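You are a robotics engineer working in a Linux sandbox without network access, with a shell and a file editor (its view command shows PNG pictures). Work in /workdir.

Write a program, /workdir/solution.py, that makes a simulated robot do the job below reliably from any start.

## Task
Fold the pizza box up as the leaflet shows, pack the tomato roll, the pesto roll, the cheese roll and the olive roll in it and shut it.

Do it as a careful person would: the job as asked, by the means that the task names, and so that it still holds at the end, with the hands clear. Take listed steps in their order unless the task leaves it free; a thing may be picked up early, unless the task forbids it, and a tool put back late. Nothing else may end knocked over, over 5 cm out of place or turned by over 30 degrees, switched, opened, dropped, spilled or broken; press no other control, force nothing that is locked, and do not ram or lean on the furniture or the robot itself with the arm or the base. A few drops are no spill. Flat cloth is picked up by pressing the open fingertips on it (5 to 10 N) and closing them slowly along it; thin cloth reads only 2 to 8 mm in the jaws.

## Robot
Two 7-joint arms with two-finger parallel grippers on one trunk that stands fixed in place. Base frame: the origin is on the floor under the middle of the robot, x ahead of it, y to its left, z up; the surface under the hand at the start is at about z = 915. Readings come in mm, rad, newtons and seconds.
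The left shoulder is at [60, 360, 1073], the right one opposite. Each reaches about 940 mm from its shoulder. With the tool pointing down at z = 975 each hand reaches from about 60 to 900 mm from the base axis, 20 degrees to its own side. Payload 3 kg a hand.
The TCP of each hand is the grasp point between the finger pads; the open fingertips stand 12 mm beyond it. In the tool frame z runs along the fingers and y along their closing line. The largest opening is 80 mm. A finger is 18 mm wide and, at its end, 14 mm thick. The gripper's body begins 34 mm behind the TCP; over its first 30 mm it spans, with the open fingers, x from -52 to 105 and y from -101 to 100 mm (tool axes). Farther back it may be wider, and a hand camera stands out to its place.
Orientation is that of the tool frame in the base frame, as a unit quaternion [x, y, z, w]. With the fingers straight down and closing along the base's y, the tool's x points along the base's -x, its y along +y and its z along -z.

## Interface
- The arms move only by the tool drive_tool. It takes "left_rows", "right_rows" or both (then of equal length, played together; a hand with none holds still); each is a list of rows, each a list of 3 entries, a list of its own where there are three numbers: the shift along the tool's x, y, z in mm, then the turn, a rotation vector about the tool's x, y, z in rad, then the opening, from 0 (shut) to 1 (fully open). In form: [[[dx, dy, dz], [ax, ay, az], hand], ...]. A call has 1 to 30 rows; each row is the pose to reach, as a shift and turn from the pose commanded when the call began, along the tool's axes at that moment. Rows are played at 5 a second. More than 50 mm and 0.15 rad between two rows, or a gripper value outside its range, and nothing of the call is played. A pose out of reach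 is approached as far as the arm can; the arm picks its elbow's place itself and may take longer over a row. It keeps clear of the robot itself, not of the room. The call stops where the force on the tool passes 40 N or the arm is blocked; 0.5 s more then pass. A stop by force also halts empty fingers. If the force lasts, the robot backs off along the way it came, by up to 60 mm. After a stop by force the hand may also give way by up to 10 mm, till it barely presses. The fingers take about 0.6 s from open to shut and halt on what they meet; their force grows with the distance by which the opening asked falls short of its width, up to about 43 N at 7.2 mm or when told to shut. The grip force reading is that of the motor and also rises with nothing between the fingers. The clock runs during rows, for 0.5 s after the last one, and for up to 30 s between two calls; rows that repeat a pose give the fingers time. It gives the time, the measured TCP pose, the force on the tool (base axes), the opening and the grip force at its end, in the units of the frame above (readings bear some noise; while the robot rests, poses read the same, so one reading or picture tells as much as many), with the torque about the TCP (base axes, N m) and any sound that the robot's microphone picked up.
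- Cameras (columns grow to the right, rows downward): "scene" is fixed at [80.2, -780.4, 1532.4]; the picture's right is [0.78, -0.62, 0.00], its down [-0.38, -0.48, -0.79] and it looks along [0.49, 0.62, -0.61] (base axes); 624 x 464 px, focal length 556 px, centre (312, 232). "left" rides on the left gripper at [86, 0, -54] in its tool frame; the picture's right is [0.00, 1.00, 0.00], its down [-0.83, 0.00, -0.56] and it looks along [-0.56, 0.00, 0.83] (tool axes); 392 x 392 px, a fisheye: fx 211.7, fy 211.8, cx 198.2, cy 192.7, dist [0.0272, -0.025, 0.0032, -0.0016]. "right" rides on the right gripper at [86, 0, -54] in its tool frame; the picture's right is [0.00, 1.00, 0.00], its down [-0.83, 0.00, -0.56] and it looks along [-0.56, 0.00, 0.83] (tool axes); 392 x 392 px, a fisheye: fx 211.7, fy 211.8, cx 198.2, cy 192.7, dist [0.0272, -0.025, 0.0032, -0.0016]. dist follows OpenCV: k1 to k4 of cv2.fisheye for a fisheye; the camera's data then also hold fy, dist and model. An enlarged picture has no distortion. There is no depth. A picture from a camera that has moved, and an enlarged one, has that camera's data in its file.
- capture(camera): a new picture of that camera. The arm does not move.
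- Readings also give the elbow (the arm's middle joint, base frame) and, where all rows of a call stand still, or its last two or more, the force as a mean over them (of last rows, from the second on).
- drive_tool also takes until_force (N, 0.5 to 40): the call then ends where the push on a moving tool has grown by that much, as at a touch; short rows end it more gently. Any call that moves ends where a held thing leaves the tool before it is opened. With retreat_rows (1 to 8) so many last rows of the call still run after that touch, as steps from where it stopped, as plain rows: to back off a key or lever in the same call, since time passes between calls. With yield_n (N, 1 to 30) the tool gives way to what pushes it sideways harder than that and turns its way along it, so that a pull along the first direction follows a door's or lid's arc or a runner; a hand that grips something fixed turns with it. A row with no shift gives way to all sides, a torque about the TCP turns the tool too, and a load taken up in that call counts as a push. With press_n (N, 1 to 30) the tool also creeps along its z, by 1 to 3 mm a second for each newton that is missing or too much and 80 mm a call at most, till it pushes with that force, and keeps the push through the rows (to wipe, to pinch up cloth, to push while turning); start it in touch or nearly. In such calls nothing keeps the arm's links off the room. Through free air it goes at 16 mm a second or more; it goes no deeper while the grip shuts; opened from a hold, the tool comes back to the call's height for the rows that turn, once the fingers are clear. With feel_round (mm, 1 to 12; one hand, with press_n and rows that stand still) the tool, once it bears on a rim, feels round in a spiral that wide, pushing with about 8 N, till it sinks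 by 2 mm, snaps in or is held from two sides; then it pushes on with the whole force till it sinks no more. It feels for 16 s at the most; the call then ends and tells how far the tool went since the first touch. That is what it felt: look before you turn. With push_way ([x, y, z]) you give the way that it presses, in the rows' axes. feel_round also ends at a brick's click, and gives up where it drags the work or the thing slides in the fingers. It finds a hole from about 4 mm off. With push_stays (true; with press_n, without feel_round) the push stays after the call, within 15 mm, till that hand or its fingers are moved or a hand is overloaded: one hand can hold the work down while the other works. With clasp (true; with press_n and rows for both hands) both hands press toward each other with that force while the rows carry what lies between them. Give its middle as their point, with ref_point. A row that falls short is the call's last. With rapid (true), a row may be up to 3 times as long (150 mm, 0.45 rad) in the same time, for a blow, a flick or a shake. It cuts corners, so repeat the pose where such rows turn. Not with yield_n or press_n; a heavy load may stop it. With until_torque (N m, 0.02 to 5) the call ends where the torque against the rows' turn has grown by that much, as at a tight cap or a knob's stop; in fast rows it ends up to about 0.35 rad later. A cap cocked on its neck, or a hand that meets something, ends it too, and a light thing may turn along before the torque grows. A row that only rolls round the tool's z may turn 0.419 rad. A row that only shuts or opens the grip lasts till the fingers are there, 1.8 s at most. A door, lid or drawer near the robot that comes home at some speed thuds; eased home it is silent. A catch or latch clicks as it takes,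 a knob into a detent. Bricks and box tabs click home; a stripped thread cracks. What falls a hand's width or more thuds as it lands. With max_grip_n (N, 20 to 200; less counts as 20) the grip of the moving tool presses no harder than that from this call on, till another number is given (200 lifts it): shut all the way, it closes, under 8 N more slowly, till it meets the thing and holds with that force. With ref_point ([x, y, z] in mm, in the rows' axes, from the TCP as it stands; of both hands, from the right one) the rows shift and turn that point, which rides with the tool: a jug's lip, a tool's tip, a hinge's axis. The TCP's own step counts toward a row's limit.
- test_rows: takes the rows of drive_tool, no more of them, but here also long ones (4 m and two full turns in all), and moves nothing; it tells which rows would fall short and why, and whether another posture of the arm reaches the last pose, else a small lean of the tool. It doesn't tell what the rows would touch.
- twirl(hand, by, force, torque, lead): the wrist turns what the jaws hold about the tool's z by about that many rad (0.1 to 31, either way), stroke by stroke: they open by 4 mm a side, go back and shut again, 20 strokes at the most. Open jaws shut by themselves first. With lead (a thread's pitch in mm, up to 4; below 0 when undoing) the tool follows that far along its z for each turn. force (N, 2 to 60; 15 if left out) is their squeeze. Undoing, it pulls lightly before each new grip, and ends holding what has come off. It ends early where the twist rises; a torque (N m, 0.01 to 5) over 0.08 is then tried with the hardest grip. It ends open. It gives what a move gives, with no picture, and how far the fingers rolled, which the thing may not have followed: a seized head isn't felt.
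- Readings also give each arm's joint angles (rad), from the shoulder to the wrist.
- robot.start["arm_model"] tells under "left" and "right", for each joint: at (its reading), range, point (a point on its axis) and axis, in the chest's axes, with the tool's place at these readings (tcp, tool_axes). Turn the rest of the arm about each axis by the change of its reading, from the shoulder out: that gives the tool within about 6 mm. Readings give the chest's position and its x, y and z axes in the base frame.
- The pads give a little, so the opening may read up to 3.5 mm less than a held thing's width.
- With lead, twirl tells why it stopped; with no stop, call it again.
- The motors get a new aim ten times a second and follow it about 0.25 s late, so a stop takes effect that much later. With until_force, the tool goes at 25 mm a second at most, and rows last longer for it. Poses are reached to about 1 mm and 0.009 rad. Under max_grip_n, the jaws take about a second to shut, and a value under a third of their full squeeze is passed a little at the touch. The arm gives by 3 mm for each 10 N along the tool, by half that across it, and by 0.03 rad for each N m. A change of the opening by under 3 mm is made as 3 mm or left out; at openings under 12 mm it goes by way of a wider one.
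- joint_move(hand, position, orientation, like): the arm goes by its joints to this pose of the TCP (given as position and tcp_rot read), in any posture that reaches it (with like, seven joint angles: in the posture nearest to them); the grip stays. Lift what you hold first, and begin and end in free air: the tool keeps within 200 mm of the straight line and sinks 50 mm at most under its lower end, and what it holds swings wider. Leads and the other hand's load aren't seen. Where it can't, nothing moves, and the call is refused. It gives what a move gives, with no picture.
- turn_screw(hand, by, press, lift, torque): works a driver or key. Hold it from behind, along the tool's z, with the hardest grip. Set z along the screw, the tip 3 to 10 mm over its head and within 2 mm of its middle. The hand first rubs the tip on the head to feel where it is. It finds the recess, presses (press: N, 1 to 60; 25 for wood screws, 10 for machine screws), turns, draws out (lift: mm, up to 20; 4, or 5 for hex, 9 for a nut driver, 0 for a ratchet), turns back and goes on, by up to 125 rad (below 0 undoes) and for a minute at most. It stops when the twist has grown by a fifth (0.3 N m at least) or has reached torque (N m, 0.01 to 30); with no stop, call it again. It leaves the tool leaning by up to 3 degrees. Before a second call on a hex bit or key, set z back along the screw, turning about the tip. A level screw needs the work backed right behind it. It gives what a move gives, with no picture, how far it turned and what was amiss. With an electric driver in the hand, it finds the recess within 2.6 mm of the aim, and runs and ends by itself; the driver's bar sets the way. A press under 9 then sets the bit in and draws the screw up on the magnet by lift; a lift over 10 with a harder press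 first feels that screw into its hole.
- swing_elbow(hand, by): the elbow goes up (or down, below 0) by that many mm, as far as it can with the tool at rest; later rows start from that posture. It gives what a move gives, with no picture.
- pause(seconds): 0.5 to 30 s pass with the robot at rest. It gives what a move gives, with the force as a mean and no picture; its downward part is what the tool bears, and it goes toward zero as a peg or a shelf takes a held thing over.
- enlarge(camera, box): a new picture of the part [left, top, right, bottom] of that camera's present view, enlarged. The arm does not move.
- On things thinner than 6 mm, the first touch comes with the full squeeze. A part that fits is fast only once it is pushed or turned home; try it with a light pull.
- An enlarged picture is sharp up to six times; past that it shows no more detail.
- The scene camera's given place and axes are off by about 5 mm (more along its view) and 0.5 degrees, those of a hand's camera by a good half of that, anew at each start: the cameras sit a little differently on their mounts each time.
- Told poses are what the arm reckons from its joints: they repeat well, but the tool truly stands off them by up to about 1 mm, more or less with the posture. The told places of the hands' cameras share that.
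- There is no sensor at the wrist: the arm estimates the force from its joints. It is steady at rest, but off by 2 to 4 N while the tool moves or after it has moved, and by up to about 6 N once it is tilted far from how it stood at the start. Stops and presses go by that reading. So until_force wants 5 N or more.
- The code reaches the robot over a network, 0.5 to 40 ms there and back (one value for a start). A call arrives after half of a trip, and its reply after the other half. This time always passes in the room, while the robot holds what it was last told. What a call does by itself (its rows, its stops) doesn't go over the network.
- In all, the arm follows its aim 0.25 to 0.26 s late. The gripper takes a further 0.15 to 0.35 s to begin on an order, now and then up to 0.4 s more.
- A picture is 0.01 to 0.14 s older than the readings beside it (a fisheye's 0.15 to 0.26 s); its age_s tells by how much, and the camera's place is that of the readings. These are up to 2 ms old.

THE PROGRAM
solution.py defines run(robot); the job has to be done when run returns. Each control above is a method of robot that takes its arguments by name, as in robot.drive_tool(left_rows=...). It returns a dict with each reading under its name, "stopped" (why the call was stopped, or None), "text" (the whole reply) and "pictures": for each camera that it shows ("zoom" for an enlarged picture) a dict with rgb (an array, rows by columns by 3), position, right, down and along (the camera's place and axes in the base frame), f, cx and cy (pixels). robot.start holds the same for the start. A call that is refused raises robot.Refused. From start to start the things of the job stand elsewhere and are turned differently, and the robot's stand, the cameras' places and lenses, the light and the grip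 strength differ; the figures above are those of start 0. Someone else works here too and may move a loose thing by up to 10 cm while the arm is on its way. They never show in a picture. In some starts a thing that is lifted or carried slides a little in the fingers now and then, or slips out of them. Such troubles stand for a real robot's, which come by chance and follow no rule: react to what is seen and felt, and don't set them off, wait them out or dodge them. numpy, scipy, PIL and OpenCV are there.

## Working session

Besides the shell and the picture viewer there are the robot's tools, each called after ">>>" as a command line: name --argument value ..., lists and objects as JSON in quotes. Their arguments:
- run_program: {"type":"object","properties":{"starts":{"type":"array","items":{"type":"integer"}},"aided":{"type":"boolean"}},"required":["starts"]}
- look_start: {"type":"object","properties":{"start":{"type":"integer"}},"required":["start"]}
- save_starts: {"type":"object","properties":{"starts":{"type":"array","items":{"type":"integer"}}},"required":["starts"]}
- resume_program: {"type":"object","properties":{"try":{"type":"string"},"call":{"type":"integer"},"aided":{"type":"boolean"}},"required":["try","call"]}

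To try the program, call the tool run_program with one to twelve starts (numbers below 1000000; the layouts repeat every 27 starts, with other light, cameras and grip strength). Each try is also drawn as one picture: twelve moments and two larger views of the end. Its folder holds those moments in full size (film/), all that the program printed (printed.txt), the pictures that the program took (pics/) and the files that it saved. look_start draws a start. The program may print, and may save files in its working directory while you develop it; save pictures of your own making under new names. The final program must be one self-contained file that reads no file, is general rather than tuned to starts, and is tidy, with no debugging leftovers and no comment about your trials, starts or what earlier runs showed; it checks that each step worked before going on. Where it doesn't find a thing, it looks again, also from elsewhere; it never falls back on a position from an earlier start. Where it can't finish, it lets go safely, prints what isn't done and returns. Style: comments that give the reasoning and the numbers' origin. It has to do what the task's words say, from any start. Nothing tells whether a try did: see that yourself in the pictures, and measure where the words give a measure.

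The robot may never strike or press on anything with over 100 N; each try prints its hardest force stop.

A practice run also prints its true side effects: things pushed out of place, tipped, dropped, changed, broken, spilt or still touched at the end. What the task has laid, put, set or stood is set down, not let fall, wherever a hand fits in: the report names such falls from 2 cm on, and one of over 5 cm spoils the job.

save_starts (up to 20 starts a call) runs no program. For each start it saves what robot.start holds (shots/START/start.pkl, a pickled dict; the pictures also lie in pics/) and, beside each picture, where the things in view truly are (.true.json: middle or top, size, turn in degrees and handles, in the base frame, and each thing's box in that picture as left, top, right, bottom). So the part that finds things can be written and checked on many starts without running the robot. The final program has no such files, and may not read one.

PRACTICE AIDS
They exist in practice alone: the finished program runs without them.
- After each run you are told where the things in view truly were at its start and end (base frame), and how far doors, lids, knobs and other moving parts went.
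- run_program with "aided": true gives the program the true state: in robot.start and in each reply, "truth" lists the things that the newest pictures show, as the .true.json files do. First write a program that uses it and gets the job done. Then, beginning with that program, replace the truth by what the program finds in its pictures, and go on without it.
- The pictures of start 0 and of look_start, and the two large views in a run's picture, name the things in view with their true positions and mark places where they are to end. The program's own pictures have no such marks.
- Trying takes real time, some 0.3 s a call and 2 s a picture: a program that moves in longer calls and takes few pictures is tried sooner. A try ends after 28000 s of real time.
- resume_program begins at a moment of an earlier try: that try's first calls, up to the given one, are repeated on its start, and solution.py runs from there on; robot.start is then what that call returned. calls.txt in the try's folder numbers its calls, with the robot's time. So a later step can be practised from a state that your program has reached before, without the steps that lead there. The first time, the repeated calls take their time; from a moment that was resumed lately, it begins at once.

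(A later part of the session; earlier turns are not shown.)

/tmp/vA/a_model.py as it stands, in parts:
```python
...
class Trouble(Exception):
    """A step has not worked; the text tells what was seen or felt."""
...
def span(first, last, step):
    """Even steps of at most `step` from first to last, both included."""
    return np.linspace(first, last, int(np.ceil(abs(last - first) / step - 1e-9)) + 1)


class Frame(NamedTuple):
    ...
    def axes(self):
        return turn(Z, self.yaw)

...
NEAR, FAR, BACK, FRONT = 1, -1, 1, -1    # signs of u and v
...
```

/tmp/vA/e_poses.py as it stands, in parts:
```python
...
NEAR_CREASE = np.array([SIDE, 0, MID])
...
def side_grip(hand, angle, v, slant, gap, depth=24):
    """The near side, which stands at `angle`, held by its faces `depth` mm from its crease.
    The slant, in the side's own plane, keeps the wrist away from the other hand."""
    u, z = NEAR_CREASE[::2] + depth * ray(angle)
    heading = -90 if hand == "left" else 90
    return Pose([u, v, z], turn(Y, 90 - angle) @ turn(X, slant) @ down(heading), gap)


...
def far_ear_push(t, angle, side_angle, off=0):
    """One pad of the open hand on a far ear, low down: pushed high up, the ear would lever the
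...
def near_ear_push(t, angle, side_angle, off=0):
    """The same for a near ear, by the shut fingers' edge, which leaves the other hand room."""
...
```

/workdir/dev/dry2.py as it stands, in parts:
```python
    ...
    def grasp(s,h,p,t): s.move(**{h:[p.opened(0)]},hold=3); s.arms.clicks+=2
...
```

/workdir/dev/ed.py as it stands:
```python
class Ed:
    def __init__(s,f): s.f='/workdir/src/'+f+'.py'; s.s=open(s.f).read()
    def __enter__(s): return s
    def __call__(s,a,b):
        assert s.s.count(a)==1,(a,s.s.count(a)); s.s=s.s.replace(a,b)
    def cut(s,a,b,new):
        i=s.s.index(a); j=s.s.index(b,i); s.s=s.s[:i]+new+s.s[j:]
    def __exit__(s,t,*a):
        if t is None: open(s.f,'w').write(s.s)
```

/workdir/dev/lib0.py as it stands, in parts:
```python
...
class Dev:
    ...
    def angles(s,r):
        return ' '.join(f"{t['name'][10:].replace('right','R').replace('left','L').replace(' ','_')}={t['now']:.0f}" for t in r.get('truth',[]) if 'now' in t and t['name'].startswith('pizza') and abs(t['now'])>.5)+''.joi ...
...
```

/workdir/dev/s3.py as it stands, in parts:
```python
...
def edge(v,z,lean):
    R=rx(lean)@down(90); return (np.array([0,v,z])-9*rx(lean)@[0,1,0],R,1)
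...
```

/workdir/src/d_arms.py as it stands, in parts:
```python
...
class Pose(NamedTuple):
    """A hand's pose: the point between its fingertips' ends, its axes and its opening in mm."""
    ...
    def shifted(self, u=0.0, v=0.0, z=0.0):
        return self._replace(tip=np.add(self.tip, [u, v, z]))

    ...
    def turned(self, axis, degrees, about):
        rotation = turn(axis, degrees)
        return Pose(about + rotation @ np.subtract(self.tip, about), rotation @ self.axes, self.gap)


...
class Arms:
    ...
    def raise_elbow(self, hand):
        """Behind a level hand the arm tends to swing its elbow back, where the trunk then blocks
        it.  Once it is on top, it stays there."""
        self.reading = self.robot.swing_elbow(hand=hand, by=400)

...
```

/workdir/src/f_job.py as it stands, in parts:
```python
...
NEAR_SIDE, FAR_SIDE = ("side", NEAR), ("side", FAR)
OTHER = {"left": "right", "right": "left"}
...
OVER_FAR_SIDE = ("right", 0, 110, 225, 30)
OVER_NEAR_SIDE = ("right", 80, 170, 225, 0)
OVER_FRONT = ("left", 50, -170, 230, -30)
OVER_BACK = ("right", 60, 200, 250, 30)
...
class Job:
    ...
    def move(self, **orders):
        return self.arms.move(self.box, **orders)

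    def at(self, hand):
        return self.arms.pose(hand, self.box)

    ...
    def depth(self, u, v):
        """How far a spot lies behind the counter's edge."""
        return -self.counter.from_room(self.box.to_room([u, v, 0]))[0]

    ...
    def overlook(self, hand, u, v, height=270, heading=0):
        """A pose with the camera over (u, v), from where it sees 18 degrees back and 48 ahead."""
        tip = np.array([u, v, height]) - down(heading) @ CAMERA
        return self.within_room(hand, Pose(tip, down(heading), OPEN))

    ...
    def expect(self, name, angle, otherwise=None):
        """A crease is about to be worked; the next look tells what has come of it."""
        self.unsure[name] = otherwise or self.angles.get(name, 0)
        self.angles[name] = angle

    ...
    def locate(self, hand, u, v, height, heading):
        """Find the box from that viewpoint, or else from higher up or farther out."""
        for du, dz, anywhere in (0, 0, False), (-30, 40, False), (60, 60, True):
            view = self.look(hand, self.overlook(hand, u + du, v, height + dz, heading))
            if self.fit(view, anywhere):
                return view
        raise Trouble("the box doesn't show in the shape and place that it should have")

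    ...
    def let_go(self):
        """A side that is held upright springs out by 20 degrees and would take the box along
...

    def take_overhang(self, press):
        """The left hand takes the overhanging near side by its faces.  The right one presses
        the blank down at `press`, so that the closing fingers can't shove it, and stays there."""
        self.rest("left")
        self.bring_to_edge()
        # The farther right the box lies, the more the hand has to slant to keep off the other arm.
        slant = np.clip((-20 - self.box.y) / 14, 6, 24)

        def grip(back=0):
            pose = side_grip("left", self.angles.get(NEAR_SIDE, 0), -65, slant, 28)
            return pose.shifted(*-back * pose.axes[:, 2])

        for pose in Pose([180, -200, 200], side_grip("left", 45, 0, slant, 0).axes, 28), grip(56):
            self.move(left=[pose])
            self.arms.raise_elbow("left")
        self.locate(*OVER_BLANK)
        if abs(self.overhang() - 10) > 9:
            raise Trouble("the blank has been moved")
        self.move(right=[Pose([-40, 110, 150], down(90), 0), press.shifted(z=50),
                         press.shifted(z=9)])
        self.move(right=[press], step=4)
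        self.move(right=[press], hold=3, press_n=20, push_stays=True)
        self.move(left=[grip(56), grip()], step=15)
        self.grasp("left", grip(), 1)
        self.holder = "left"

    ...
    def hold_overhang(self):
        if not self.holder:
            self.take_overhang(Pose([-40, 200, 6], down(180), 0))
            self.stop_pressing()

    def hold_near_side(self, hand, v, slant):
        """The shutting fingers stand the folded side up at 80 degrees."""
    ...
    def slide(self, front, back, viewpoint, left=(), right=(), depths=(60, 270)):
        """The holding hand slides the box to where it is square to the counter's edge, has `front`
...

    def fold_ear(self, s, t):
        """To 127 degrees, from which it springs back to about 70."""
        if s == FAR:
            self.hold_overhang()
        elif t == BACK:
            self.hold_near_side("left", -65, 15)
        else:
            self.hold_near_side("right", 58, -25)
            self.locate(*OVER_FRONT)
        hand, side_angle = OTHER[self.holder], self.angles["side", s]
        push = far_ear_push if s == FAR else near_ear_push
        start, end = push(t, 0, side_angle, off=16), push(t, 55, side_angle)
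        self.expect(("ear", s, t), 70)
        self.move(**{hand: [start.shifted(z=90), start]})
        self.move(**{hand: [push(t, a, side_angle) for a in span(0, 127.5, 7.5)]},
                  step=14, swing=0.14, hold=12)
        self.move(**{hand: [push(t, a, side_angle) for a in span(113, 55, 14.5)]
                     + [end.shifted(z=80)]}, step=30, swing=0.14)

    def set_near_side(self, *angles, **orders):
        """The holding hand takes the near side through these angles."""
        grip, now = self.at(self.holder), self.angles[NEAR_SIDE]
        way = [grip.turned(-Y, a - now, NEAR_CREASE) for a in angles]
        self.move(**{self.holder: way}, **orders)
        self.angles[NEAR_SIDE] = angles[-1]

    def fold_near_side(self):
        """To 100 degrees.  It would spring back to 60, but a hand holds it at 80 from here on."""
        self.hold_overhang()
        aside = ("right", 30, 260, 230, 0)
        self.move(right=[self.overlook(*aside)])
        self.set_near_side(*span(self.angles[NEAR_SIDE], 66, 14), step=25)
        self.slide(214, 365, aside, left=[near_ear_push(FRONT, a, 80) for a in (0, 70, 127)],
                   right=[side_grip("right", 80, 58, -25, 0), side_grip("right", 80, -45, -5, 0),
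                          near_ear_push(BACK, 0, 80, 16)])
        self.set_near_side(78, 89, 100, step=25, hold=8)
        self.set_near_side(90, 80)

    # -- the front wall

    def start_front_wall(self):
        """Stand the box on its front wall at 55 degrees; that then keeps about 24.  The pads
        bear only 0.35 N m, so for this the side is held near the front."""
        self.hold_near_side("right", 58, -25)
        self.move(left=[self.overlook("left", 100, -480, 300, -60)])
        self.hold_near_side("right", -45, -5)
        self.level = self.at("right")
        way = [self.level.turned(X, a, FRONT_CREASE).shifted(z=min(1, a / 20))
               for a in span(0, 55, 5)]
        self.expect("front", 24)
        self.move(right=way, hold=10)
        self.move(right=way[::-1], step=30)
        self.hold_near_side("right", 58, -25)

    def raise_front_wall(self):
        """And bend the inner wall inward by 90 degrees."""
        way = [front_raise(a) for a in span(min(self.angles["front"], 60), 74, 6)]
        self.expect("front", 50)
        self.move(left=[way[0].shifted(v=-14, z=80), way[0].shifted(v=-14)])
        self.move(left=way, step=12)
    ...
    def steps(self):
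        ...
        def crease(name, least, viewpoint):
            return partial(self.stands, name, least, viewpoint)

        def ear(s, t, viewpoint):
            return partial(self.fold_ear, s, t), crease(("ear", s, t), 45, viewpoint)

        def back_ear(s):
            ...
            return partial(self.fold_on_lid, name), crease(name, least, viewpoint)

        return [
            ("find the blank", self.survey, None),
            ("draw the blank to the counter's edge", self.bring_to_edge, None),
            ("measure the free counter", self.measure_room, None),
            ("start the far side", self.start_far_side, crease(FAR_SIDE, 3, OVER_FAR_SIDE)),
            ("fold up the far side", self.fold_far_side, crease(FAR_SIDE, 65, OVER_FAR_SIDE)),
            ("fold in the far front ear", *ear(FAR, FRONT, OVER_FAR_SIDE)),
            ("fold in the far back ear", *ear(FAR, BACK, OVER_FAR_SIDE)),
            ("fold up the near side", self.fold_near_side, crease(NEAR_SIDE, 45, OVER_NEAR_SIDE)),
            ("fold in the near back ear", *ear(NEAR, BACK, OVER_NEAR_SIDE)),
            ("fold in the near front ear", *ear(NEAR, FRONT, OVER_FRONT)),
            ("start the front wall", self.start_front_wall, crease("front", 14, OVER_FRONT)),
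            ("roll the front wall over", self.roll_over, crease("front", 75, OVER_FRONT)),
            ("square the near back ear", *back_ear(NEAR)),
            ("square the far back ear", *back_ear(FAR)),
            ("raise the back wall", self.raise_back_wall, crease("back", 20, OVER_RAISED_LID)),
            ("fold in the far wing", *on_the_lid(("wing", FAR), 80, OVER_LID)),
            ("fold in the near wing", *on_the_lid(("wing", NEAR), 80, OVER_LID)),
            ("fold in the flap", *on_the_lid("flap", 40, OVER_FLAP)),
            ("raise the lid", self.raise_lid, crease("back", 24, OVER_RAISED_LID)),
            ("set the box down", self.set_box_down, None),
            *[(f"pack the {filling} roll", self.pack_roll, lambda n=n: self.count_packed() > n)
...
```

```bash
cd /workdir; cat src/a_model.py src/e_poses.py
```

```text
"""Fold a pizza box up from its flat blank, pack four rolls in it and shut it.

Folded card springs back to a little over half of the angle it was bent to, so every
panel is bent well past its final angle.  One hand holds the box while the other folds.

All poses are written in the box's frame, in mm and degrees: the origin is on the counter
under the middle of the base, u points to the side nearer the robot, v points to the lid
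(the robot's right) and z points up.  The hand cameras tell where that frame is.
"""
from contextlib import suppress
from functools import cached_property, partial
from typing import NamedTuple

import cv2
import numpy as np
from scipy.optimize import least_squares, linear_sum_assignment
from scipy.spatial.transform import Rotation


class Trouble(Exception):
    """A step has not worked; the text tells what was seen or felt."""


# ------------------------------------------------------------------------------ geometry

TABLE = 915.0    # height of the counter, from the task
X, Y, Z = np.eye(3)


def turn(axis, degrees):
    return Rotation.from_rotvec(np.radians(degrees) * np.asarray(axis, float)).as_matrix()


def ray(degrees):
    """Unit vector of a plane, at an angle to its first axis."""
    return np.array([np.cos(np.radians(degrees)), np.sin(np.radians(degrees))])


def unit(vectors):
    return vectors / np.maximum(np.linalg.norm(vectors, axis=-1, keepdims=True), 1e-9)


def wrap(degrees):
    return (degrees + 180) % 360 - 180


def span(first, last, step):
    """Even steps of at most `step` from first to last, both included."""
    return np.linspace(first, last, int(np.ceil(abs(last - first) / step - 1e-9)) + 1)


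class Frame(NamedTuple):
    """A place and a heading on the counter, in the robot's base frame."""
    x: float
    y: float
    yaw: float

    @property
    def axes(self):
        return turn(Z, self.yaw)

    def to_room(self, points):
        return np.asarray(points, float) @ self.axes.T + [self.x, self.y, TABLE]

    def from_room(self, points):
        return (np.asarray(points, float) - [self.x, self.y, TABLE]) @ self.axes

    def moved(self, u, v, yaw=0.0):
        return Frame(*self.to_room([u, v, 0])[:2], self.yaw + yaw)


# ------------------------------------------------------------------------------- the box
# Sizes are those of the die-cut blank, measured in rectified pictures to about 0.5 mm.

MID = 1.5        # half the card's thickness: the creases hinge at this height
SIDE = 86.5      # u of the side creases
END = 91.5       # v of the back crease, -v of the front crease
EAR = 88.0       # v of the ears' creases
WALL = 48.0      # from crease to crease up the front and back walls
WALL_TOP = 7.0   # the strip between the front wall and the inner wall
INNER = 47.5     # the inner wall, with its tabs
LID = 173.0      # from the lid's crease to the flap's
WING = 81.5      # u of the wings' creases
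FLAP = 39.0      # depth of the flap and the wings
LID_ROOT = END + WALL
LID_END = LID_ROOT + LID
NEAR, FAR, BACK, FRONT = 1, -1, 1, -1    # signs of u and v


def cut_panels():
    """name: (parent, way out from the crease, the crease's distance that way, outline)."""
    def strip(*half):
        return [*half, *[(-u, v) for u, v in half[::-1]]]

    top, inner, foot = -LID_ROOT - np.cumsum([0, WALL_TOP, INNER])
    panels = {
        "base": (None, X, 0, strip((SIDE, -END), (SIDE, END))),
        "front": ("base", -Y, END, strip((87, -END), (87, top))),
        "top": ("front", -Y, -top, strip((84, top), (84, inner))),
        "inner": ("top", -Y, -inner, strip((82.5, inner), (80, foot + 2.5), (64, foot + 2.5),
                                           (61, foot), (32, foot), (29, foot + 2.5))),
        "back": ("base", Y, END, strip((86, END), (86, LID_ROOT))),
        "lid": ("back", Y, LID_ROOT, strip((WING, LID_ROOT), (WING, LID_END))),
        "flap": ("lid", Y, LID_END, strip((77, LID_END), (65, LID_END + FLAP))),
    }
    wing = [(145, 0), (147, 9), (153, 17), (162, 24), (175, 32), (190, 39), (290, 39), (305, 0)]
    for s in NEAR, FAR:
        side = [(SIDE, -EAR), (134, -EAR), (134, EAR), (SIDE, EAR)]
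        panels["side", s] = ("base", s * X, SIDE, [(s * u, v) for u, v in side])
        panels["wing", s] = ("lid", s * X, WING, [(s * (WING + h), v) for v, h in wing])
        for t, end in (BACK, 142), (FRONT, 146):
            ear = [(89, EAR), (89, end), (122.5, end), (132.5, end - 20), (132.5, EAR)]
            panels["ear", s, t] = (("side", s), t * Y, EAR, [(s * u, t * v) for u, v in ear])
    return panels


PANELS = cut_panels()


def rim_of(outline, pitch=6.0):
    """Points round an outline in the card's middle plane, with the outline's direction."""
    corners = np.c_[outline, np.full(len(outline), MID)]
    points, along = [], []
    for a, b in zip(corners, np.roll(corners, -1, 0)):
        count = max(1, round(np.linalg.norm(b - a) / pitch))
        points += [a + (b - a) * (i + 0.5) / count for i in range(count)]
        along += [unit(b - a)] * count
    return np.array(points), np.array(along)


RIMS = {name: rim_of(panel[3]) for name, panel in PANELS.items()}


def folded(angles):
    """Turn and shift that take each panel from the flat blank to these crease angles."""
    places = {None: (np.eye(3), np.zeros(3))}
    for name, (parent, out, distance, _) in PANELS.items():
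        axes, shift = places[parent]
        fold, hinge = turn(np.cross(out, Z), angles.get(name, 0)), out * distance + MID * Z
        places[name] = (axes @ fold, shift + axes @ (hinge - fold @ hinge))
    del places[None]
    return places


def rim_points(angles):
    """All rim points of the folded box, the rims' directions and the panels' normals."""
    parts = [(RIMS[name][0] @ axes.T + shift, RIMS[name][1] @ axes.T,
              np.tile(axes[:, 2], (len(RIMS[name][0]), 1)))
             for name, (axes, shift) in folded(angles).items()]
    return [np.vstack(column) for column in zip(*parts)]


# ----------------------------------------------------------------------- poses at the box

NEAR_CREASE = np.array([SIDE, 0, MID])
FAR_CREASE = np.array([-SIDE, 0, MID])
FRONT_CREASE = np.array([0, -END, MID])
BACK_CREASE = np.array([0, END, MID])
BALANCE = 60.0    # v of the flat blank's centre of weight


def side_grip(hand, angle, v, slant, gap, depth=24):
    """The near side, which stands at `angle`, held by its faces `depth` mm from its crease.
    The slant, in the side's own plane, keeps the wrist away from the other hand."""
    u, z = NEAR_CREASE[::2] + depth * ray(angle)
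    heading = -90 if hand == "left" else 90
    return Pose([u, v, z], turn(Y, 90 - angle) @ turn(X, slant) @ down(heading), gap)


def lifted(grip, angle, side_angle):
    """A grip on the flat near side, with the base raised about the far crease."""
    return grip.turned(-Y, side_angle - angle, NEAR_CREASE).turned(-Y, angle, FAR_CREASE)


def far_side_push(angle):
    """Shut fingers behind the far side, from upright on at its face.  Before that they lift its
    edge by friction, for which they bear on it by 3 mm while it is low."""
    out, z = NEAR_CREASE[::2] + (47.5 if angle < 90 else 36) * ray(angle) + MID * ray(angle - 90)
    bearing = np.interp(angle, [26, 60], [3, 0])
    return Pose([bearing - out - HALF, -15, max(2.5, z - 11 * (angle < 90))], down(180), 0)


def ear_axes(s, t, angle):
    """The outer face's normal and the direction of an ear on an upright side."""
    cos, sin = ray(angle)
    return np.array([s * cos, t * sin, 0]), np.array([-s * sin, t * cos, 0])


def far_ear_push(t, angle, side_angle, off=0):
    """One pad of the open hand on a far ear, low down: pushed high up, the ear would lever the
    side over and jam its own corner on the floor.  The hand turns with it up to 90 degrees."""
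    height, heading = 8 + 7 * ray(min(angle, 90))[1], min(angle, 90)
    normal, along = ear_axes(FAR, t, angle)
    root = np.array([-SIDE - height / np.tan(np.radians(side_angle)), t * EAR, height])
    pad = root + 36 * along + (MID + HALF * ray(angle - heading)[1] + off) * normal
    closing = ear_axes(FAR, t, heading)[0]
    lean = turn(np.cross(Z, closing), 9 * (1 - heading / 90))
    return Pose(pad - OPEN / 2 * lean @ closing, lean @ down(90 - t * heading), OPEN)


def near_ear_push(t, angle, side_angle, off=0):
    """The same for a near ear, by the shut fingers' edge, which leaves the other hand room."""
    heading = min(angle, 100)
    normal, along = ear_axes(NEAR, t, angle)
    root = np.array([SIDE + 30 / np.tan(np.radians(side_angle)), t * EAR,
                     12 + 7 * ray(min(angle, 90))[1]])
    tip = root + 38 * along + (MID + ray(angle - heading) @ [HALF, 18] + off) * normal
    return Pose(tip, down(t * heading) @ turn(Y, -9), 0)


def frontward(angle):
    """(v, z) direction of a panel that has been folded up from the front by `angle`."""
    return ray(angle) * [-1, 1]


def inner_wall_point(bend, distance):
    """(v, z) on the inner wall's outer face, with the front wall upright and the two creases
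    above it bent by `bend` together."""
    return (FRONT_CREASE[1:] + WALL * frontward(90) + WALL_TOP * frontward(90 + bend / 2)
            + distance * frontward(90 + bend) + MID * frontward(bend))


FRONT_U = 30.0    # the left hand works the front wall this far off its middle, to spare reach


def front_finger(point, gap, behind):
    """The left hand upright, with the point `behind` the pad of its lid-side finger at (v, z)."""
    return Pose([FRONT_U, point[0] - gap / 2 - behind, point[1]], down(), gap)


def front_raise(angle):
    """That finger behind the end of the flat inner wall.  Steered by its end, the front wall
    can't overshoot and sweep the ears in."""
    v, z = FRONT_CREASE[1:] + (WALL + WALL_TOP + INNER) * frontward(angle) - [MID, 11]
    return front_finger((v, max(z, 28)), 50, FINGER)


def front_bend(bend):
    return front_finger(inner_wall_point(bend, 37 + max(0, bend - 60) / 3), 50, FINGER)


def front_pinch(bend):
    """As the inner wall goes down, the other finger comes up to the front wall."""
    v, z = inner_wall_point(bend, np.interp(bend, [90, 120, 154], [32, 35, 47]))
    return front_finger((v, z), v + END + 2 + max(0, 120 - bend) / 5, 0)


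def front_hook(angle, lean=0, gap=OPEN):
    """That other finger behind the front wall's top; a lean lifts the lid-side one."""
    corner = FRONT_CREASE[1:] + WALL * frontward(angle) - [MID, 9]
    return Pose(np.r_[FRONT_U, corner + gap / 2 * ray(lean)], turn(X, lean) @ down(), gap)


def front_grip(gap, z=20):
    """Astride the finished front wall, which is 9 mm thick."""
    return Pose([FRONT_U, -88.5, z], down(), gap)


def hook(out, crease, inner, outer):
    """The open hand astride a crease of the lid that lies `crease` mm along the way `out`.
    `inner` is where the back corner of one fingertip is, on the lid, and `outer` where the pad's
    corner of the other is, both as (out from the crease, z).  The pads stand proud of the
    fingers, so that the outer one's upper ledge can take an edge along."""
    inner, outer = np.array(inner, float), np.array(outer, float)
    across = unit(outer - inner)
    gap = np.linalg.norm(outer - inner) - FINGER
    distance, z = outer - across * gap / 2
    middle, heading = (240 * Y, -90) if out[0] else (0 * Y, 0)    # of a wing's straight part
    roll = turn(np.cross(out, Z), np.degrees(np.arctan2(across[1], across[0])))
    return Pose(middle + out * (crease + distance) + z * Z, roll @ down(heading), min(OPEN, gap))


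def hook_on(name, inner, outer):
    return hook(*PANELS[name][1:3], inner, outer)


def hook_stroke(name, part):
    """The hook on its way from under a flat panel (part 0) to where that is at 156 degrees (6)."""
    outer = [(25, 4), (16.5, 10), (6.5, 16), (-3.5, 22), (-13.5, 24), (-21.5, 20), (-25.5, 16)]
    return hook_on(name, (-67.5, 4), [np.interp(part, range(7), c) for c in zip(*outer)])


def hook_approach(name, angle):
    """The hook's way down, on which its inner finger takes the lid along from that angle."""
    end = hook_on(name, (-47, 42), (43, 8))
    radius = np.linalg.norm((end.tip - BACK_CREASE)[1:])
    way = [Pose(np.r_[end.tip[0], BACK_CREASE[1:] + radius * ray(a + 8)],
                turn(X, min(15, a / 2)) @ end.axes, OPEN) for a in span(angle, 15, 10)]
    return [way[0].shifted(z=45), *way, end]


def hook_reach(name, angle):
    way = hook_approach(name, angle)
    return [way[0], way[-1], hook_stroke(name, 0), hook_stroke(name, 5)]


def lid_end_hook(angle):
    """The outer pad's ledge under the flap's end, with the back wall and lid raised by `angle`."""
    across = ray(np.interp(angle, [0, 20, 45, 97], [-19, 0, 0, -42]))
    edge = (BACK_CREASE[1:] + np.interp(angle, [45, 97], [248, 240]) * ray(angle)
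            + MID * ray(angle - 90))
    outer = edge - np.interp(angle, [55, 80], [18, 0]) * across[::-1] * [-1, 1]
    return hook(Y, 0, outer - (OPEN + FINGER) * across, outer)


def edges_on(point, lean):
    """Both open fingertips side by side, with their lid-side edges (for a lean to the front)
    or their front edges (for a negative one) at (v, z)."""
    return Pose(np.r_[0, point] - np.sign(lean) * HALF * np.r_[0, ray(lean)],
                turn(X, lean) @ down(90), OPEN)


def behind_lid(angle):
    """Fingertips behind the lid's end, where it rises at `angle` in line with the back wall."""
    return edges_on(BACK_CREASE[1:] + (WALL + LID) * ray(angle) + MID * ray(angle - 90)
                    - 18 * ray(max(angle, 60)), -30)


def on_lid(wall_angle, slope, distance):
    """(v, z) on the lid's outer face; `slope` is 0 for a shut lid and 90 for an upright one."""
    return (BACK_CREASE[1:] + WALL * ray(wall_angle) + distance * frontward(slope)
            + MID * frontward(slope + 90))


def in_file(point, lean=30, behind=0):
    """The open fingers one behind the other, leaning back, with the point `behind` the front
    finger's pad at (v, z)."""
    return Pose(np.r_[0, point + (OPEN / 2 + behind) * ray(-lean)], turn(X, -lean) @ down(), OPEN)


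def lid_pinch(slope):
    """The front finger on the lid, with the other's pad behind the back wall."""
    return in_file(np.array([END + MID, 32.4]) + OPEN * frontward(13 + slope), 13 + slope)


def front_stop():
    """The left fingertips against the front wall, so that the box can't slide off."""
    return edges_on((-END - MID, 46), 60)


def ear_pinch(s, u, v, gap, z=12):
    """The fingers astride a back ear and its side, leaning away from the other wrist."""
    return Pose([s * u, v, z], down(90 - 17.5 * s) @ turn(Y, -10), gap)


# A roll on each of these leaves 14 mm to the next and 25 mm to the walls: room for fingers
# that stand on the box's diagonal.
PLACES = 33.0 * np.array([(FAR, BACK), (NEAR, BACK), (FAR, FRONT), (NEAR, FRONT)])
ROLL_OPEN, ROLL_HEIGHT = 66, 12    # the fingertips are then 2 mm above the tin's rim


def over_roll(spot, heading=0, lean=0):
    """The fingers astride a roll, leaning to the camera's side."""
    height = ROLL_HEIGHT + (HALF - 3) * ray(lean)[1]    # the fingertips have 3 mm chamfers
    return Pose(np.r_[spot, height], down(heading) @ turn(Y, -lean), ROLL_OPEN)


def over_place(place):
    return over_roll(place, -45 * np.sign(place[0] * place[1])).shifted(z=-1)


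def finger_room(spot, heading, others):
    """mm from the open fingers astride a roll to the nearest other roll or wall of the box."""
    points = np.array([spot + s * (ROLL_OPEN / 2 + depth) * ray(heading + 90) + side * ray(heading)
                       for s in (1, -1) for depth in span(0, FINGER, 5) for side in (-HALF, HALF)])
    to_walls = np.abs(np.abs(points).max(1) - SIDE - 1.5) - 4.5
    return min([to_walls.min()] + [np.linalg.norm(points - o, axis=1).min() - ROLL for o in others])


def is_packed(spot):
    """Whether a roll lies within the walls and leaves the other three places free."""
    return np.all(np.abs(spot) >= ROLL) and np.all(np.abs(spot) < SIDE - ROLL + 8)
```

```bash
cd /workdir; cat src/d_arms.py src/c_things.py; cat dev/x9.py; cat dev/dry2.py
```

```text
# ---------------------------------------------------------------------------------- arms

BEYOND = 12.0    # the fingertips end this far beyond the TCP
FINGER = 15.0    # a fingertip's thickness, pad and backing
HALF = 9.0       # half a fingertip's width
OPEN = 80.0
SHOULDERS = {"left": np.array([60, 360, 1073]), "right": np.array([60, -360, 1073])}
CAMERA = np.array([86, 0, -54 - BEYOND])    # from the fingertips, in the tool's axes
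# The wrist's centre lies 207 mm behind the TCP and 88 mm off the tool's axis (arm model).  The
# elbow is straight when it is 717 mm from the shoulder and folded shut at 200 mm.
STRETCH = (228, 700)
UPRIGHT = 580    # up to this far out from the shoulder, a raised hand's upper arm can be upright
# The robot's words for two stops: at a touch, and where jaws that held something close further.
TOUCHED, GAVE_WAY = "as much as was asked", "held thing left the tool"
SHORT = "hand can't reach its pose"


class Pose(NamedTuple):
    """A hand's pose: the point between its fingertips' ends, its axes and its opening in mm."""
    tip: np.ndarray
    axes: np.ndarray
    gap: float

    def shifted(self, u=0.0, v=0.0, z=0.0):
        return self._replace(tip=np.add(self.tip, [u, v, z]))

    def opened(self, gap):
        return self._replace(gap=gap)

    def turned(self, axis, degrees, about):
        rotation = turn(axis, degrees)
        return Pose(about + rotation @ np.subtract(self.tip, about), rotation @ self.axes, self.gap)


def down(heading=0.0):
    """Fingers straight down.  At heading 0 they close along v, with the camera on the u side."""
    return turn(Z, heading) @ np.diag([1.0, -1.0, -1.0])


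def stretch(hand, frame, pose):
    """Distance from the shoulder to the wrist's centre."""
    along = frame.axes @ pose.axes[:, 2]
    to_shoulder = SHOULDERS[hand] - frame.to_room(pose.tip) + (207 + BEYOND) * along
    axial = to_shoulder @ along
    return np.hypot(axial, np.linalg.norm(to_shoulder - axial * along) - 88)


def strain(hand, frame, poses):
    """By how many mm the worst of these poses is too far from the shoulder, or too near."""
    reaches = [stretch(hand, frame, pose) for pose in poses]
    return max([0] + [max(STRETCH[0] - reach, reach - STRETCH[1]) for reach in reaches])


class Arms:
    """Plays lists of poses, given in some frame, as the relative rows that drive_tool takes."""

    def __init__(self, robot):
        self.robot, self.reading = robot, robot.start
        self.aim = {hand: self.measured(hand, min(OPEN, self.width(hand))) for hand in SHOULDERS}
        self.clicks = 0    # how many the microphone has picked up

    def width(self, hand):
        return self.reading[hand + "_gripper_width"]

    def holds(self, hand):
        """Whether the fingers bear on something.  Empty, the grip force reads 0.3 N at most.  In a
        light grip it scatters from 0 to 1.5 N, so it is read up to ten times."""
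        return any(self.robot.pause(seconds=0.5)[hand + "_grip_force"] > 0.35 for _ in range(10))

    def measured(self, hand, gap):
        axes = Rotation.from_quat(self.reading[hand + "_tcp_rot"]).as_matrix()
        return Pose(self.reading[hand + "_position"] + BEYOND * axes[:, 2], axes, gap)

    def lag(self, hand):
        return self.measured(hand, 0).tip - self.aim[hand].tip

    def settle(self, hand):
        """A press shifts the robot's own aim; with the hand at rest in free air that shows."""
        if np.linalg.norm(self.lag(hand)) > 2:    # poses are reached to about 1 mm
            self.aim[hand] = self.aim[hand].shifted(*self.lag(hand))

    def pose(self, hand, frame):
        tip, axes, gap = self.aim[hand]
        return Pose(frame.from_room(tip), frame.axes.T @ axes, gap)

    def path(self, hand, frame, poses, step, swing):
        """Poses in the room, at most `step` mm and `swing` rad apart."""
        path = [self.aim[hand]]
        for pose in poses:
            start, end = path[-1], Pose(frame.to_room(pose.tip), frame.axes @ pose.axes, pose.gap)
            rotation = Rotation.from_matrix(start.axes.T @ end.axes).as_rotvec()
            rows = max(np.linalg.norm(end.tip - start.tip) / step, np.linalg.norm(rotation) / swing)
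            for part in span(0, 1, 1 / max(1, rows))[1:]:
                axes = start.axes @ Rotation.from_rotvec(part * rotation).as_matrix()
                path.append(Pose(start.tip + part * (end.tip - start.tip), axes, end.gap))
        return path[1:]

    def row(self, hand, pose):
        tip, axes, _ = self.aim[hand]
        shift = pose.tip - tip - BEYOND * (pose.axes[:, 2] - axes[:, 2])
        return [(axes.T @ shift).tolist(),
                Rotation.from_matrix(axes.T @ pose.axes).as_rotvec().tolist(),
                float(np.clip(pose.gap / OPEN, 0, 1))]

    def raise_elbow(self, hand):
        """Behind a level hand the arm tends to swing its elbow back, where the trunk then blocks
        it.  Once it is on top, it stays there."""
        self.reading = self.robot.swing_elbow(hand=hand, by=400)

    def is_wound(self, hand):
        """As the upper arm passes the upright, the joints before and after the shoulder's can
        wind up against each other.  The elbow then sticks out sideways, in the other arm's way."""
        return abs(self.reading[hand + "_joint angles"][2]) > 1

    def unwind(self, hand):
        """With the upper arm upright, those two turn back and the hand hardly moves."""
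        self.raise_elbow(hand)
        first, lean, third, *others = self.reading[hand + "_joint angles"]
        if self.is_wound(hand) and abs(lean) < 0.3:
            self.reading = self.robot.joint_move(
                hand=hand, position=self.reading[hand + "_position"],
                orientation=self.reading[hand + "_tcp_rot"], like=[first + third, 0, 0, *others])
            self.aim[hand] = self.measured(hand, self.aim[hand].gap)

    def falls_short(self, hand):
        """A pose just out of reach will do: the card and the arm give by as much."""
        skew = Rotation.from_matrix(self.aim[hand].axes.T @ self.measured(hand, 0).axes)
        return np.linalg.norm(self.lag(hand)) > 6 or skew.magnitude() > 0.06

    def move(self, frame, step=40, swing=0.13, hold=0, may_stop=None, **orders):
        """Take the `left` and `right` hands through their poses, then rest for `hold` rows.
        Other orders go to drive_tool.  Returns whether it stopped for the reason `may_stop`;
        any other stop is trouble."""
        paths = {hand: self.path(hand, frame, orders.pop(hand), step, swing)
                 for hand in SHOULDERS if hand in orders}
        length = max(map(len, paths.values())) + hold
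        for first in range(0, length, 30):
            rows = range(first, min(first + 30, length))
            parts = {hand: [path[min(i, len(path) - 1)] for i in rows]
                     for hand, path in paths.items()}
            self.reading = self.robot.drive_tool(
                **{hand + "_rows": [self.row(hand, pose) for pose in part]
                   for hand, part in parts.items()}, **orders)
            self.aim.update({hand: part[-1] for hand, part in parts.items()})
            self.clicks += self.reading["text"].count("click")
            stop = self.reading["stopped"]
            for hand in parts:
                if not stop and f"{hand} hand out of reach" in self.reading["text"]:
                    stop = self.falls_short(hand) and f"the {hand} {SHORT}"
                    self.aim[hand] = self.measured(hand, self.aim[hand].gap)
            if stop:
                self.aim = {hand: self.measured(hand, aim.gap) for hand, aim in self.aim.items()}
                if may_stop and may_stop in stop:
                    return True
                raise Trouble(stop)
        return False
def find_counter(view, around):
    """The counter's front edge near a place, as a frame on it whose u points out over the
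    drop; None unless it shows along 25 cm.  Wood has little blue; floor and doors are grey."""
    cell, best = 2.0, (125, None)
    us, vs = np.arange(-150, 420, cell), np.arange(-450, 450, cell)
    for yaw in span(172, 188, 0.5):
        line = Frame(around.x, around.y, yaw)
        rgb, seen = view.from_above(line, us, vs, 0.0)
        grey = np.clip((view.hue(rgb)[..., 1] + 0.8) / 0.5, 0, 1)
        rise = ((grey[4:] - grey[:-4]) * (seen[4:] & seen[:-4])).sum(1)
        rise = np.convolve(rise, [0.25, 0.5, 0.25], "same")
        if rise.max() > best[0]:
            best = (rise.max(), line.moved(us[rise.argmax() + 2], 0))
    return best[1]


def free_run(view, counter, start, way):
    """How far along the counter's edge, from v = start, the 23 cm behind that edge are bare
    wood: the v of the first thing in the way, or of the end of what the view shows."""
    vs = start + way * np.arange(0, 260, 4.0)
    rgb, seen = view.from_above(counter, np.arange(-230, -14, 4.0), vs, 0.0)
    foreign = (view.hue(cv2.blur(rgb, (3, 3)))[..., 1] > -0.42) & seen
    blocked = cv2.erode(foreign.astype(np.uint8), np.ones((3, 3))).any(0) | (seen.mean(0) < 0.5)
    return vs[blocked.argmax() if blocked.any() else -1] - 4 * way


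# Hue of each roll's top, filling and dough together, in the order that the task lists them.
FILLINGS = {"tomato": (-0.55, -0.80), "pesto": (-0.30, -0.88),
            "cheese": (-0.37, -1.15), "olive": (-0.39, -0.77)}
ROLL = 26.0    # a roll's radius; it is 20 mm high


class Roll(NamedTuple):
    spot: np.ndarray
    hue: np.ndarray


def find_rolls(view, frame, around, reach):
    """The rolls within `reach` of a spot (u, v), the plainest first.  Dough has nearly the colour
    of the wood, so a roll is told by its filling: a spiral of 7.7 mm pitch.  Its correlation with
    the picture's fine pattern is about 0.6 on a roll and at most 0.3 anywhere else."""
    grid = np.arange(-reach - 17, reach + 18.0)
    rgb, seen = view.from_above(frame.moved(*around), grid, grid, 23.5)    # the tops' height
    yellow = np.log(np.maximum(rgb @ np.float32([1, 1, -1]), 0) + 20)    # shows the cheese best
    pattern = cv2.GaussianBlur(yellow, (0, 0), 1.3) - cv2.GaussianBlur(yellow, (0, 0), 2)
    x, y = np.mgrid[-17:18, -17:18]
    disc, phase = np.hypot(x, y) < 17, 2 * np.pi * np.hypot(x, y) / 7.7 - np.arctan2(y, x)

    def mean(image, weight=1):
        return cv2.filter2D(np.float32(image), -1, np.float32(weight * disc / disc.sum()))

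    match = np.hypot(mean(pattern, np.cos(phase)), mean(pattern, np.sin(phase)))
    hue, rolls = view.hue(mean(rgb)), []
    odd = np.min([np.linalg.norm(hue - known, axis=-1) for known in FILLINGS.values()], axis=0)
    match *= (odd < 0.25) * (mean(seen) > 0.99) / np.sqrt(np.abs(mean(pattern ** 2)) + 1e-5)
    while match.max() > 0.36:
        i, j = np.unravel_index(match.argmax(), match.shape)
        rolls.append(Roll(np.add(around, [grid[i], grid[j]]), hue[i, j]))
        match[np.hypot(*np.meshgrid(grid - grid[i], grid - grid[j], indexing="ij")) < 44] = 0
    return rolls
exec(open('/workdir/dev/x7.py').read().split('def one')[0])
def fep(t,angle,side_angle,off=0,gap=34,ln=12,cap=90):
    height, heading = 8 + 7 * ray(min(angle, 90))[1], min(angle, cap)
    normal, along = ear_axes(FAR, t, angle)
    root = np.array([-SIDE - height / np.tan(np.radians(side_angle)), t * EAR, height])
    pad = root + 36 * along + (MID + HALF * ray(angle - heading)[1] + off) * normal
    closing = ear_axes(FAR, t, heading)[0]
    lean = turn(np.cross(Z, closing), ln * (1 - heading / 90))
    return Pose(pad - gap / 2 * lean @ closing, lean @ down(90 - t * heading), gap)
def one(a):
    x,y,H,yaw,gv=a; slant=24
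    f=Fake(0,(x,y,180),x-76); j=Job(f); j.box=Frame(x,y,180); j.counter=Frame(x-76,y,180); out=[]
    j.rest('left'); j.rest('right')
    j.move(left=[Pose([180,-200,200],side_grip('left',45,0,slant,0).axes,28)])
    j.move(left=[side_grip('left',a,gv,slant,0) for a in [*span(10,100,15),*span(100,H,15)]]); t=FRONT
    j.box=j.box.moved(0,0,yaw); j.move(left=[side_grip('left',H,gv,slant,0)],step=20,swing=.05)
    el=f.res[1]['left']; g=[]; er=0
    P=[fep(t,0,80,8).shifted(z=70),fep(t,0,80,8)]+[fep(t,a,80) for a in [*span(0,127.5,16),90,55]]+[fep(t,55,80).shifted(z=55)]
    for p in P: j.move(right=[p],step=45,swing=.145); g.append(f.res[0]); er=max(er,f.res[1]['right'])
    return f'| {min(g)[0]:4.0f}{"l" if el>1 else " "}{"r" if er>1 else " "}L{min(g)[1]}R{min(g)[2]}@{g.index(min(g)):<2}'
for x,y in[(361,-220),(445,-220),(461,-130),(531,-220),(561,-205),(611,-290),(611,-120),(661,-333),(661,-190)]:
    print(x,y,*Pool(2).map(one,[(x,y,55,yaw,-72) for yaw in (0,-10,-20,-30,-40)]),flush=True)
# dry2.py [all] START[,dy] ... : kinematic dry run of the real program (vision stubbed)
import sys,os,json,traceback; sys.path.insert(0,'/workdir/dev'); from fake import *
XE={0:435,1:585,2:585,3:385,4:435,5:535,6:285,7:535,8:585,9:535,10:485,11:385,12:535,13:585}
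src=''.join(open(f'/workdir/src/{f}.py').read().rstrip('\n')+'\n\n\n' for f in('a_model','b_vision','c_things','d_arms','e_poses','f_job'))
every='all' in sys.argv; LIM=float(os.environ.get('G',20))
for a in [a for a in sys.argv[1:] if a!='all']:
    n=int(a.split(',')[0]); dy=int(a.split(',')[1]) if ',' in a else 0; T={}
    for c in('scene','left','right'):
        for t in json.load(open(f'/workdir/shots/{n}/pics/000_{c}.true.json'))['things']: T[t['name']]=t
    b=T['pizza box']; B=(b['centre'][0],b['centre'][1]+dy,b['yaw']); rolls=np.array([T[k+' roll']['centre'][:2] for k in('tomato','pesto','cheese','olive')])+[0,dy]; xe=XE[n]
    G={}; exec(src,G); f=Fake(n,B,xe); J=G['Job']; Fr=G['Frame']; tinedge=rolls[:,1].min()-60; print('start',a,B,xe)
    def survey(s): s.box=Fr(*B); s.counter=Fr(xe,B[1],180); [s.locate('right',*v) for v in[(70,30,280,-10),(0,170,280,80),(90,130,280,0)]]
    J.survey=survey
    def fit(s,*a,**k): s.unsure={}; return True
    J.fit=fit; G['View']=lambda *a: None
    J.calibrate=lambda s,h,vs: [s.locate(h,*v) for v in vs]
    G['free_run']=lambda v,c,st,w: c.from_room([xe,tinedge if w<0 else tinedge-640,915])[1]
    def bte(s):
        s.locate(*G['OVER_BLANK'])
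        if abs(s.overhang()-10)>1: s.drag_blank(30,0); s.box=Fr(xe+76.5,B[1],180); s.locate(*G['OVER_BLANK'])
    J.bring_to_edge=bte
    def grasp(s,h,p,t): s.move(**{h:[p.opened(0)]},hold=3); s.arms.clicks+=2
    J.grasp=grasp; J.seat_tabs=lambda s: s.move(left=[G['front_grip'](0,4),G['front_grip'](32,80)]); G['Arms'].width=lambda s,h: min(80,s.aim[h].gap if hasattr(s,'aim') else 80); G['Arms'].holds=lambda s,h: True
    R=[np.r_[p,915] for p in rolls]
    G['find_rolls']=lambda v,fr,ar,reach: [G['Roll'](fr.from_room(p)[:2],np.array(h)) for p,h in zip(R,G['FILLINGS'].values()) if np.abs(fr.from_room(p)[:2]-ar).max()<reach]
    cr=J.carry_roll
    def carry(s,h,src_,tg):
        cr(s,h,src_,tg); i=np.argmin([np.linalg.norm(s.box.from_room(p)[:2]-src_.tip[:2]) for p in R]); R[i]=s.box.to_room(tg.tip*[1,1,0])
        st=[round(G['stretch'](h,s.box,p)) for p in(src_,tg)]
        if h=='right' or max(st)>700: print('   roll',i,h,tg.tip[:2],st)
    J.carry_roll=carry
    dt=f.drive_tool
    def dt2(**k):
        r=dt(**k); g,err,lim,low=f.res; st=[x for x in traceback.extract_stack() if x.name not in('move','look','locate','dt2','rest','stands')][-1]
        ss={h:G['stretch'](h,Fr(0,0,0),job.arms.pose(h,Fr(0,0,0))) for h in('left','right')}
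        if every or g[0]<LIM or max(err.values())>1 or min(low.values())<5 or min(ss.values())<222: print('  ',cur[:22],st.name,f.rep,f'stretch {min(ss.values()):.0f}' if min(ss.values())<222 else '',where(f,job.box) if os.environ.get('W') else '')
        return r
    f.drive_tool=dt2; sl=J.slide; moves=[]
    def sl2(s,*a,**k):
        b=s.box; sl(s,*a,**k)
        if b is not s.box: moves.append(f'{cur.split()[-2][:4]}{cur.split()[-1][:4]}:{s.box.x-xe:.0f},{s.box.y:.0f}')
    J.slide=sl2; job=J(f)
    for cur,act,chk in job.steps():
        act(); job.level=None
        assert not chk or chk(),cur
    print('   t',round(f.t),*moves)
```

```bash
cd /workdir
cat > /tmp/p1.py <<'E'
exec(open('/workdir/dev/ed.py').read())
src=open('/workdir/src/f_job.py').read()
a=src.index('    def fold_ear(self, s, t):'); b=src.index('    # -- the front wall')
new='''    def set_near_side(self, *angles, **orders):
        """The holding hand takes the near side through these angles."""
        grip, now = self.at(self.holder), self.angles[NEAR_SIDE]
        way = [grip.turned(-Y, a - now, NEAR_CREASE) for a in angles]
        self.move(**{self.holder: way}, **orders)
        self.angles[NEAR_SIDE] = angles[-1]

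    def fold_near_side(self):
        """To 100 degrees, from which it springs back to 57 whenever no hand holds it."""
        self.hold_overhang()
        self.move(right=[self.overlook(*ASIDE)])
        self.set_near_side(*span(self.angles[NEAR_SIDE], 100, 12), step=25, hold=10)
        self.set_near_side(88, 77, 66)

    def push_ear(self, s, t):
        """To 127 degrees, from which it springs back to about 70."""
        hand, side_angle = OTHER[self.holder], self.angles["side", s]
        push = far_ear_push if s == FAR else near_ear_push
        start, end = push(t, 0, side_angle, off=16), push(t, 55, side_angle)
        self.expect(("ear", s, t), 70)
        self.move(**{hand: [start.shifted(z=90), start]})
        self.move(**{hand: [push(t, a, side_angle) for a in span(0, 127.5, 7.5)]},
                  step=14, swing=0.14, hold=12)
        self.move(**{hand: [push(t, a, side_angle) for a in span(113, 55, 14.5)]
                     + [end.shifted(z=80)]}, step=30, swing=0.14)

    def fold_far_back_ear(self):
        """The holding hand leans out with the near side, which leaves the other one room."""
        self.hold_near_side("left", -65, 15)
        self.set_near_side(66)
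        self.push_ear(FAR, BACK)

    def fold_far_front_ear(self):
        """The left hand can't reach this ear, and on the near side it would be in the right one's
        way.  So it slides the box out till the flat inner wall overhangs, and holds it by that."""
        def overhangs():
            return 34 < self.depth(0, -170) < 56

        if self.holder or not overhangs():
            self.hold_near_side("left", -65, 15)
            self.slide(214, 365, OVER_FAR_SIDE, right=[far_ear_push(FRONT, 0, 84, 16)],
                       depths=(40, 50))
            self.let_go()
        self.come_level([inner_wall_grip(56)], 90)
        self.locate(*OVER_FAR_SIDE)
        if not overhangs():
            raise Trouble("the box has been moved")
        self.move(left=[inner_wall_grip(56), inner_wall_grip()], step=15)
        self.grasp("left", inner_wall_grip(), 1)
        self.holder = "left"
        self.push_ear(FAR, FRONT)
        self.let_go()
        self.move(left=[halfway(24, 120)])

    def fold_near_back_ear(self):
        self.hold_near_side("left", -65, 15)
        self.move(right=[self.overlook(*ASIDE)])
        self.slide(214, 365, ASIDE, left=[near_ear_push(FRONT, a, 80) for a in (0, 70, 127)],
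                   right=[side_grip("right", 80, 58, -25, 0), side_grip("right", 80, -45, -5, 0),
                          near_ear_push(BACK, 0, 80, 16)])
        self.push_ear(NEAR, BACK)

    def fold_near_front_ear(self):
        self.hold_near_side("right", 58, -25)
        self.locate(*OVER_FRONT)
        self.push_ear(NEAR, FRONT)

'''
src=src[:a]+new+src[b:]
open('/workdir/src/f_job.py','w').write(src)
with Ed('f_job') as e:
    e('''OVER_FRONT = (''','''ASIDE = ("right", 30, 260, 230, 0)
OVER_FRONT = (''')
    e('''        def ear(s, t, viewpoint):
            return partial(self.fold_ear, s, t), crease(("ear", s, t), 45, viewpoint)
''','''        def ear(s, t, viewpoint):
            return crease(("ear", s, t), 45, viewpoint)
''')
    e('''            ("fold in the far front ear", *ear(FAR, FRONT, OVER_FAR_SIDE)),
            ("fold in the far back ear", *ear(FAR, BACK, OVER_FAR_SIDE)),
            ("fold up the near side", self.fold_near_side, crease(NEAR_SIDE, 45, OVER_NEAR_SIDE)),
            ("fold in the near back ear", *ear(NEAR, BACK, OVER_NEAR_SIDE)),
            ("fold in the near front ear", *ear(NEAR, FRONT, OVER_FRONT)),
''','''            ("fold up the near side", self.fold_near_side, crease(NEAR_SIDE, 45, OVER_NEAR_SIDE)),
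            ("fold in the far back ear", self.fold_far_back_ear, ear(FAR, BACK, OVER_FAR_SIDE)),
            ("fold in the far front ear", self.fold_far_front_ear, ear(FAR, FRONT, OVER_FAR_SIDE)),
            ("fold in the near back ear", self.fold_near_back_ear, ear(NEAR, BACK, OVER_NEAR_SIDE)),
            ("fold in the near front ear", self.fold_near_front_ear, ear(NEAR, FRONT, OVER_FRONT)),
''')
    e('''        for pose in Pose([180, -200, 200], side_grip("left", 45, 0, slant, 0).axes, 28), grip(56):
            self.move(left=[pose])
            self.arms.raise_elbow("left")
''','''        self.come_level(halfway(slant, 200), grip(56))
''')
    e('''    def take_overhang(self, press):''','''    def come_level(self, *poses):
        for pose in poses:
            self.move(left=[pose])
            self.arms.raise_elbow("left")

    def take_overhang(self, press):''')
    e("self.come_level([inner_wall_grip(56)], 90)","self.come_level(halfway(24, 120), inner_wall_grip(56))")
with Ed('e_poses') as e:
    e('''def lifted(grip''','''def halfway(slant, height):
    """The left hand off the box's front corner, between pointing down and lying level."""
    return Pose([180, -200, height], side_grip("left", 45, 0, slant, 0).axes, 28)


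def inner_wall_grip(back=0):
    """The flat inner wall held by its faces, 18 mm in from its near edge."""
    grip = side_grip("left", 0, -170, 24, 28, depth=-24)
    return grip.shifted(*-back * grip.axes[:, 2])


def lifted(grip''')
E
python3 /tmp/p1.py; time G=35 python3 dev/dry2.py 6 3 8 1 2>&1 | cut -c1-200
```

```text
start 6 (534.0, -223.0, 176.0) 285
   start the far side stop_pressing gap 35 L5R2 r: lim 0.21 j7 low 51  
   fold in the far front  come_level gap 190 L7R2 l: lim 0.10 j4 low 103 stretch 210 
   fold in the far front  <module> gap 122 L8R5 r: lim 0.41 j4 low 140 stretch 210 
   fold in the near back  hold_near_side gap 197 L7R2 r: lim 0.25 j4 low 204 stretch 210 
   fold in the near back  hold_near_side gap 114 L8R2 l: lim 0.18 j4 low 133 stretch 210 
   fold in the near back  push_ear gap 34 L7R8 r: lim 0.07 j4 low 56  
   fold in the near back  push_ear gap 29 L7R5 r: lim 0.09 j4 low 56  
   fold in the near back  push_ear gap 29 L7R5 r: lim 0.41 j4 low 63  
   fold in the near back  push_ear gap 33 L7R5 r: lim 0.27 j4 low 62  
   square the far back ea pinch_back_ear gap 16 L6R5 r: lim 0.60 j4 low 56  
   square the far back ea pinch_back_ear gap 14 L6R5 r: lim 0.62 j4 low 56  
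   square the far back ea pinch_back_ear gap 16 L6R5 r: lim 0.61 j4 low 56  
   square the far back ea pinch_back_ear gap 30 L6R5 r: lim 0.60 j4 low 56  
   t 604 farside:76,-205 fronear:50,-205 backear:240,-205 wallover:210,-205 backear:170,-205 backwall:110,-90 nearwing:250,-90 theflap:90,-90
start 3 (621.0, -218.0, -170.0) 385
   fold in the near back  push_ear gap 34 L7R8 r: lim 0.06 j4 low 56  
   fold in the near back  push_ear gap 27 L7R5 r: lim 0.09 j4 low 56  
   fold in the near back  push_ear gap 27 L7R5 r: lim 0.41 j4 low 63  
   fold in the near back  push_ear gap 31 L7R5 r: lim 0.27 j4 low 62  
   square the far back ea pinch_back_ear gap 15 L6R5 r: lim 0.67 j4 low 56  
   square the far back ea pinch_back_ear gap 13 L6R5 r: lim 0.68 j4 low 56  
   square the far back ea pinch_back_ear gap 15 L6R5 r: lim 0.67 j4 low 56  
   square the far back ea pinch_back_ear gap 29 L6R5 r: lim 0.67 j4 low 56  
   t 598 fronear:50,-216 backear:140,-216 wallover:110,-215 backear:90,-215 backwall:90,-139 nearwing:150,-139 theflap:90,-139
start 8 (728.0, -338.0, -165.0) 585
   fold in the near back  push_ear gap 34 L7R8 r: lim 0.48 j4 low 76  
   fold in the near back  push_ear gap 19 L7R5 r: lim 0.51 j4 low 59  
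   fold in the near back  push_ear gap 19 L7R5 r: lim 0.86 j4 low 63  
   fold in the near back  push_ear gap 23 L7R5 r: lim 0.72 j4 low 62  
   square the far back ea pinch_back_ear gap 15 L6R5 r: lim 1.07 j4 low 56  
   square the far back ea pinch_back_ear gap 13 L6R5 r: lim 1.06 j4 low 56  
   square the far back ea pinch_back_ear gap 15 L6R5 r: lim 1.08 j4 low 56  
   square the far back ea pinch_back_ear gap 29 L6R5 r: lim 1.01 j4 low 56  
   roll 0 right [-33.  33.] [676, 542]
   roll 1 left [ 33. -33.] [666, 703]
   roll 2 right [33. 33.] [605, 477]
   roll 3 right [-33. -33.] [656, 555]
   t 603 fronear:50,-334 backear:70,-312 wallover:70,-256 backear:90,-247 backwall:60,-250 nearwing:90,-243 boxdown:60,-235
start 1 (725.0, -241.0, -167.0) 585
   fold in the near back  push_ear gap 34 L7R8 r: lim 0.53 j4 low 65  
   fold in the near back  push_ear gap 28 L7R5 r: lim 0.55 j4 low 57  
   fold in the near back  push_ear gap 28 L7R5 r: lim 0.92 j4 low 63  
   fold in the near back  push_ear gap 32 L7R5 r: lim 0.76 j4 low 62  
   square the far back ea pinch_back_ear gap 17 L6R5 r: lim 1.07 j4 low 56  
   square the far back ea pinch_back_ear gap 15 L6R5 r: lim 1.05 j4 low 56  
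   square the far back ea pinch_back_ear gap 17 L6R5 r: lim 1.07 j4 low 56  
   square the far back ea pinch_back_ear gap 31 L6R5 r: lim 1.01 j4 low 56  
   t 599 farside:76,-213 fronear:50,-213 backear:90,-213 backwall:60,-98 nearwing:90,-98 boxdown:60,-83
real	0m25.816s
user	0m25.762s
sys	0m0.114s
```

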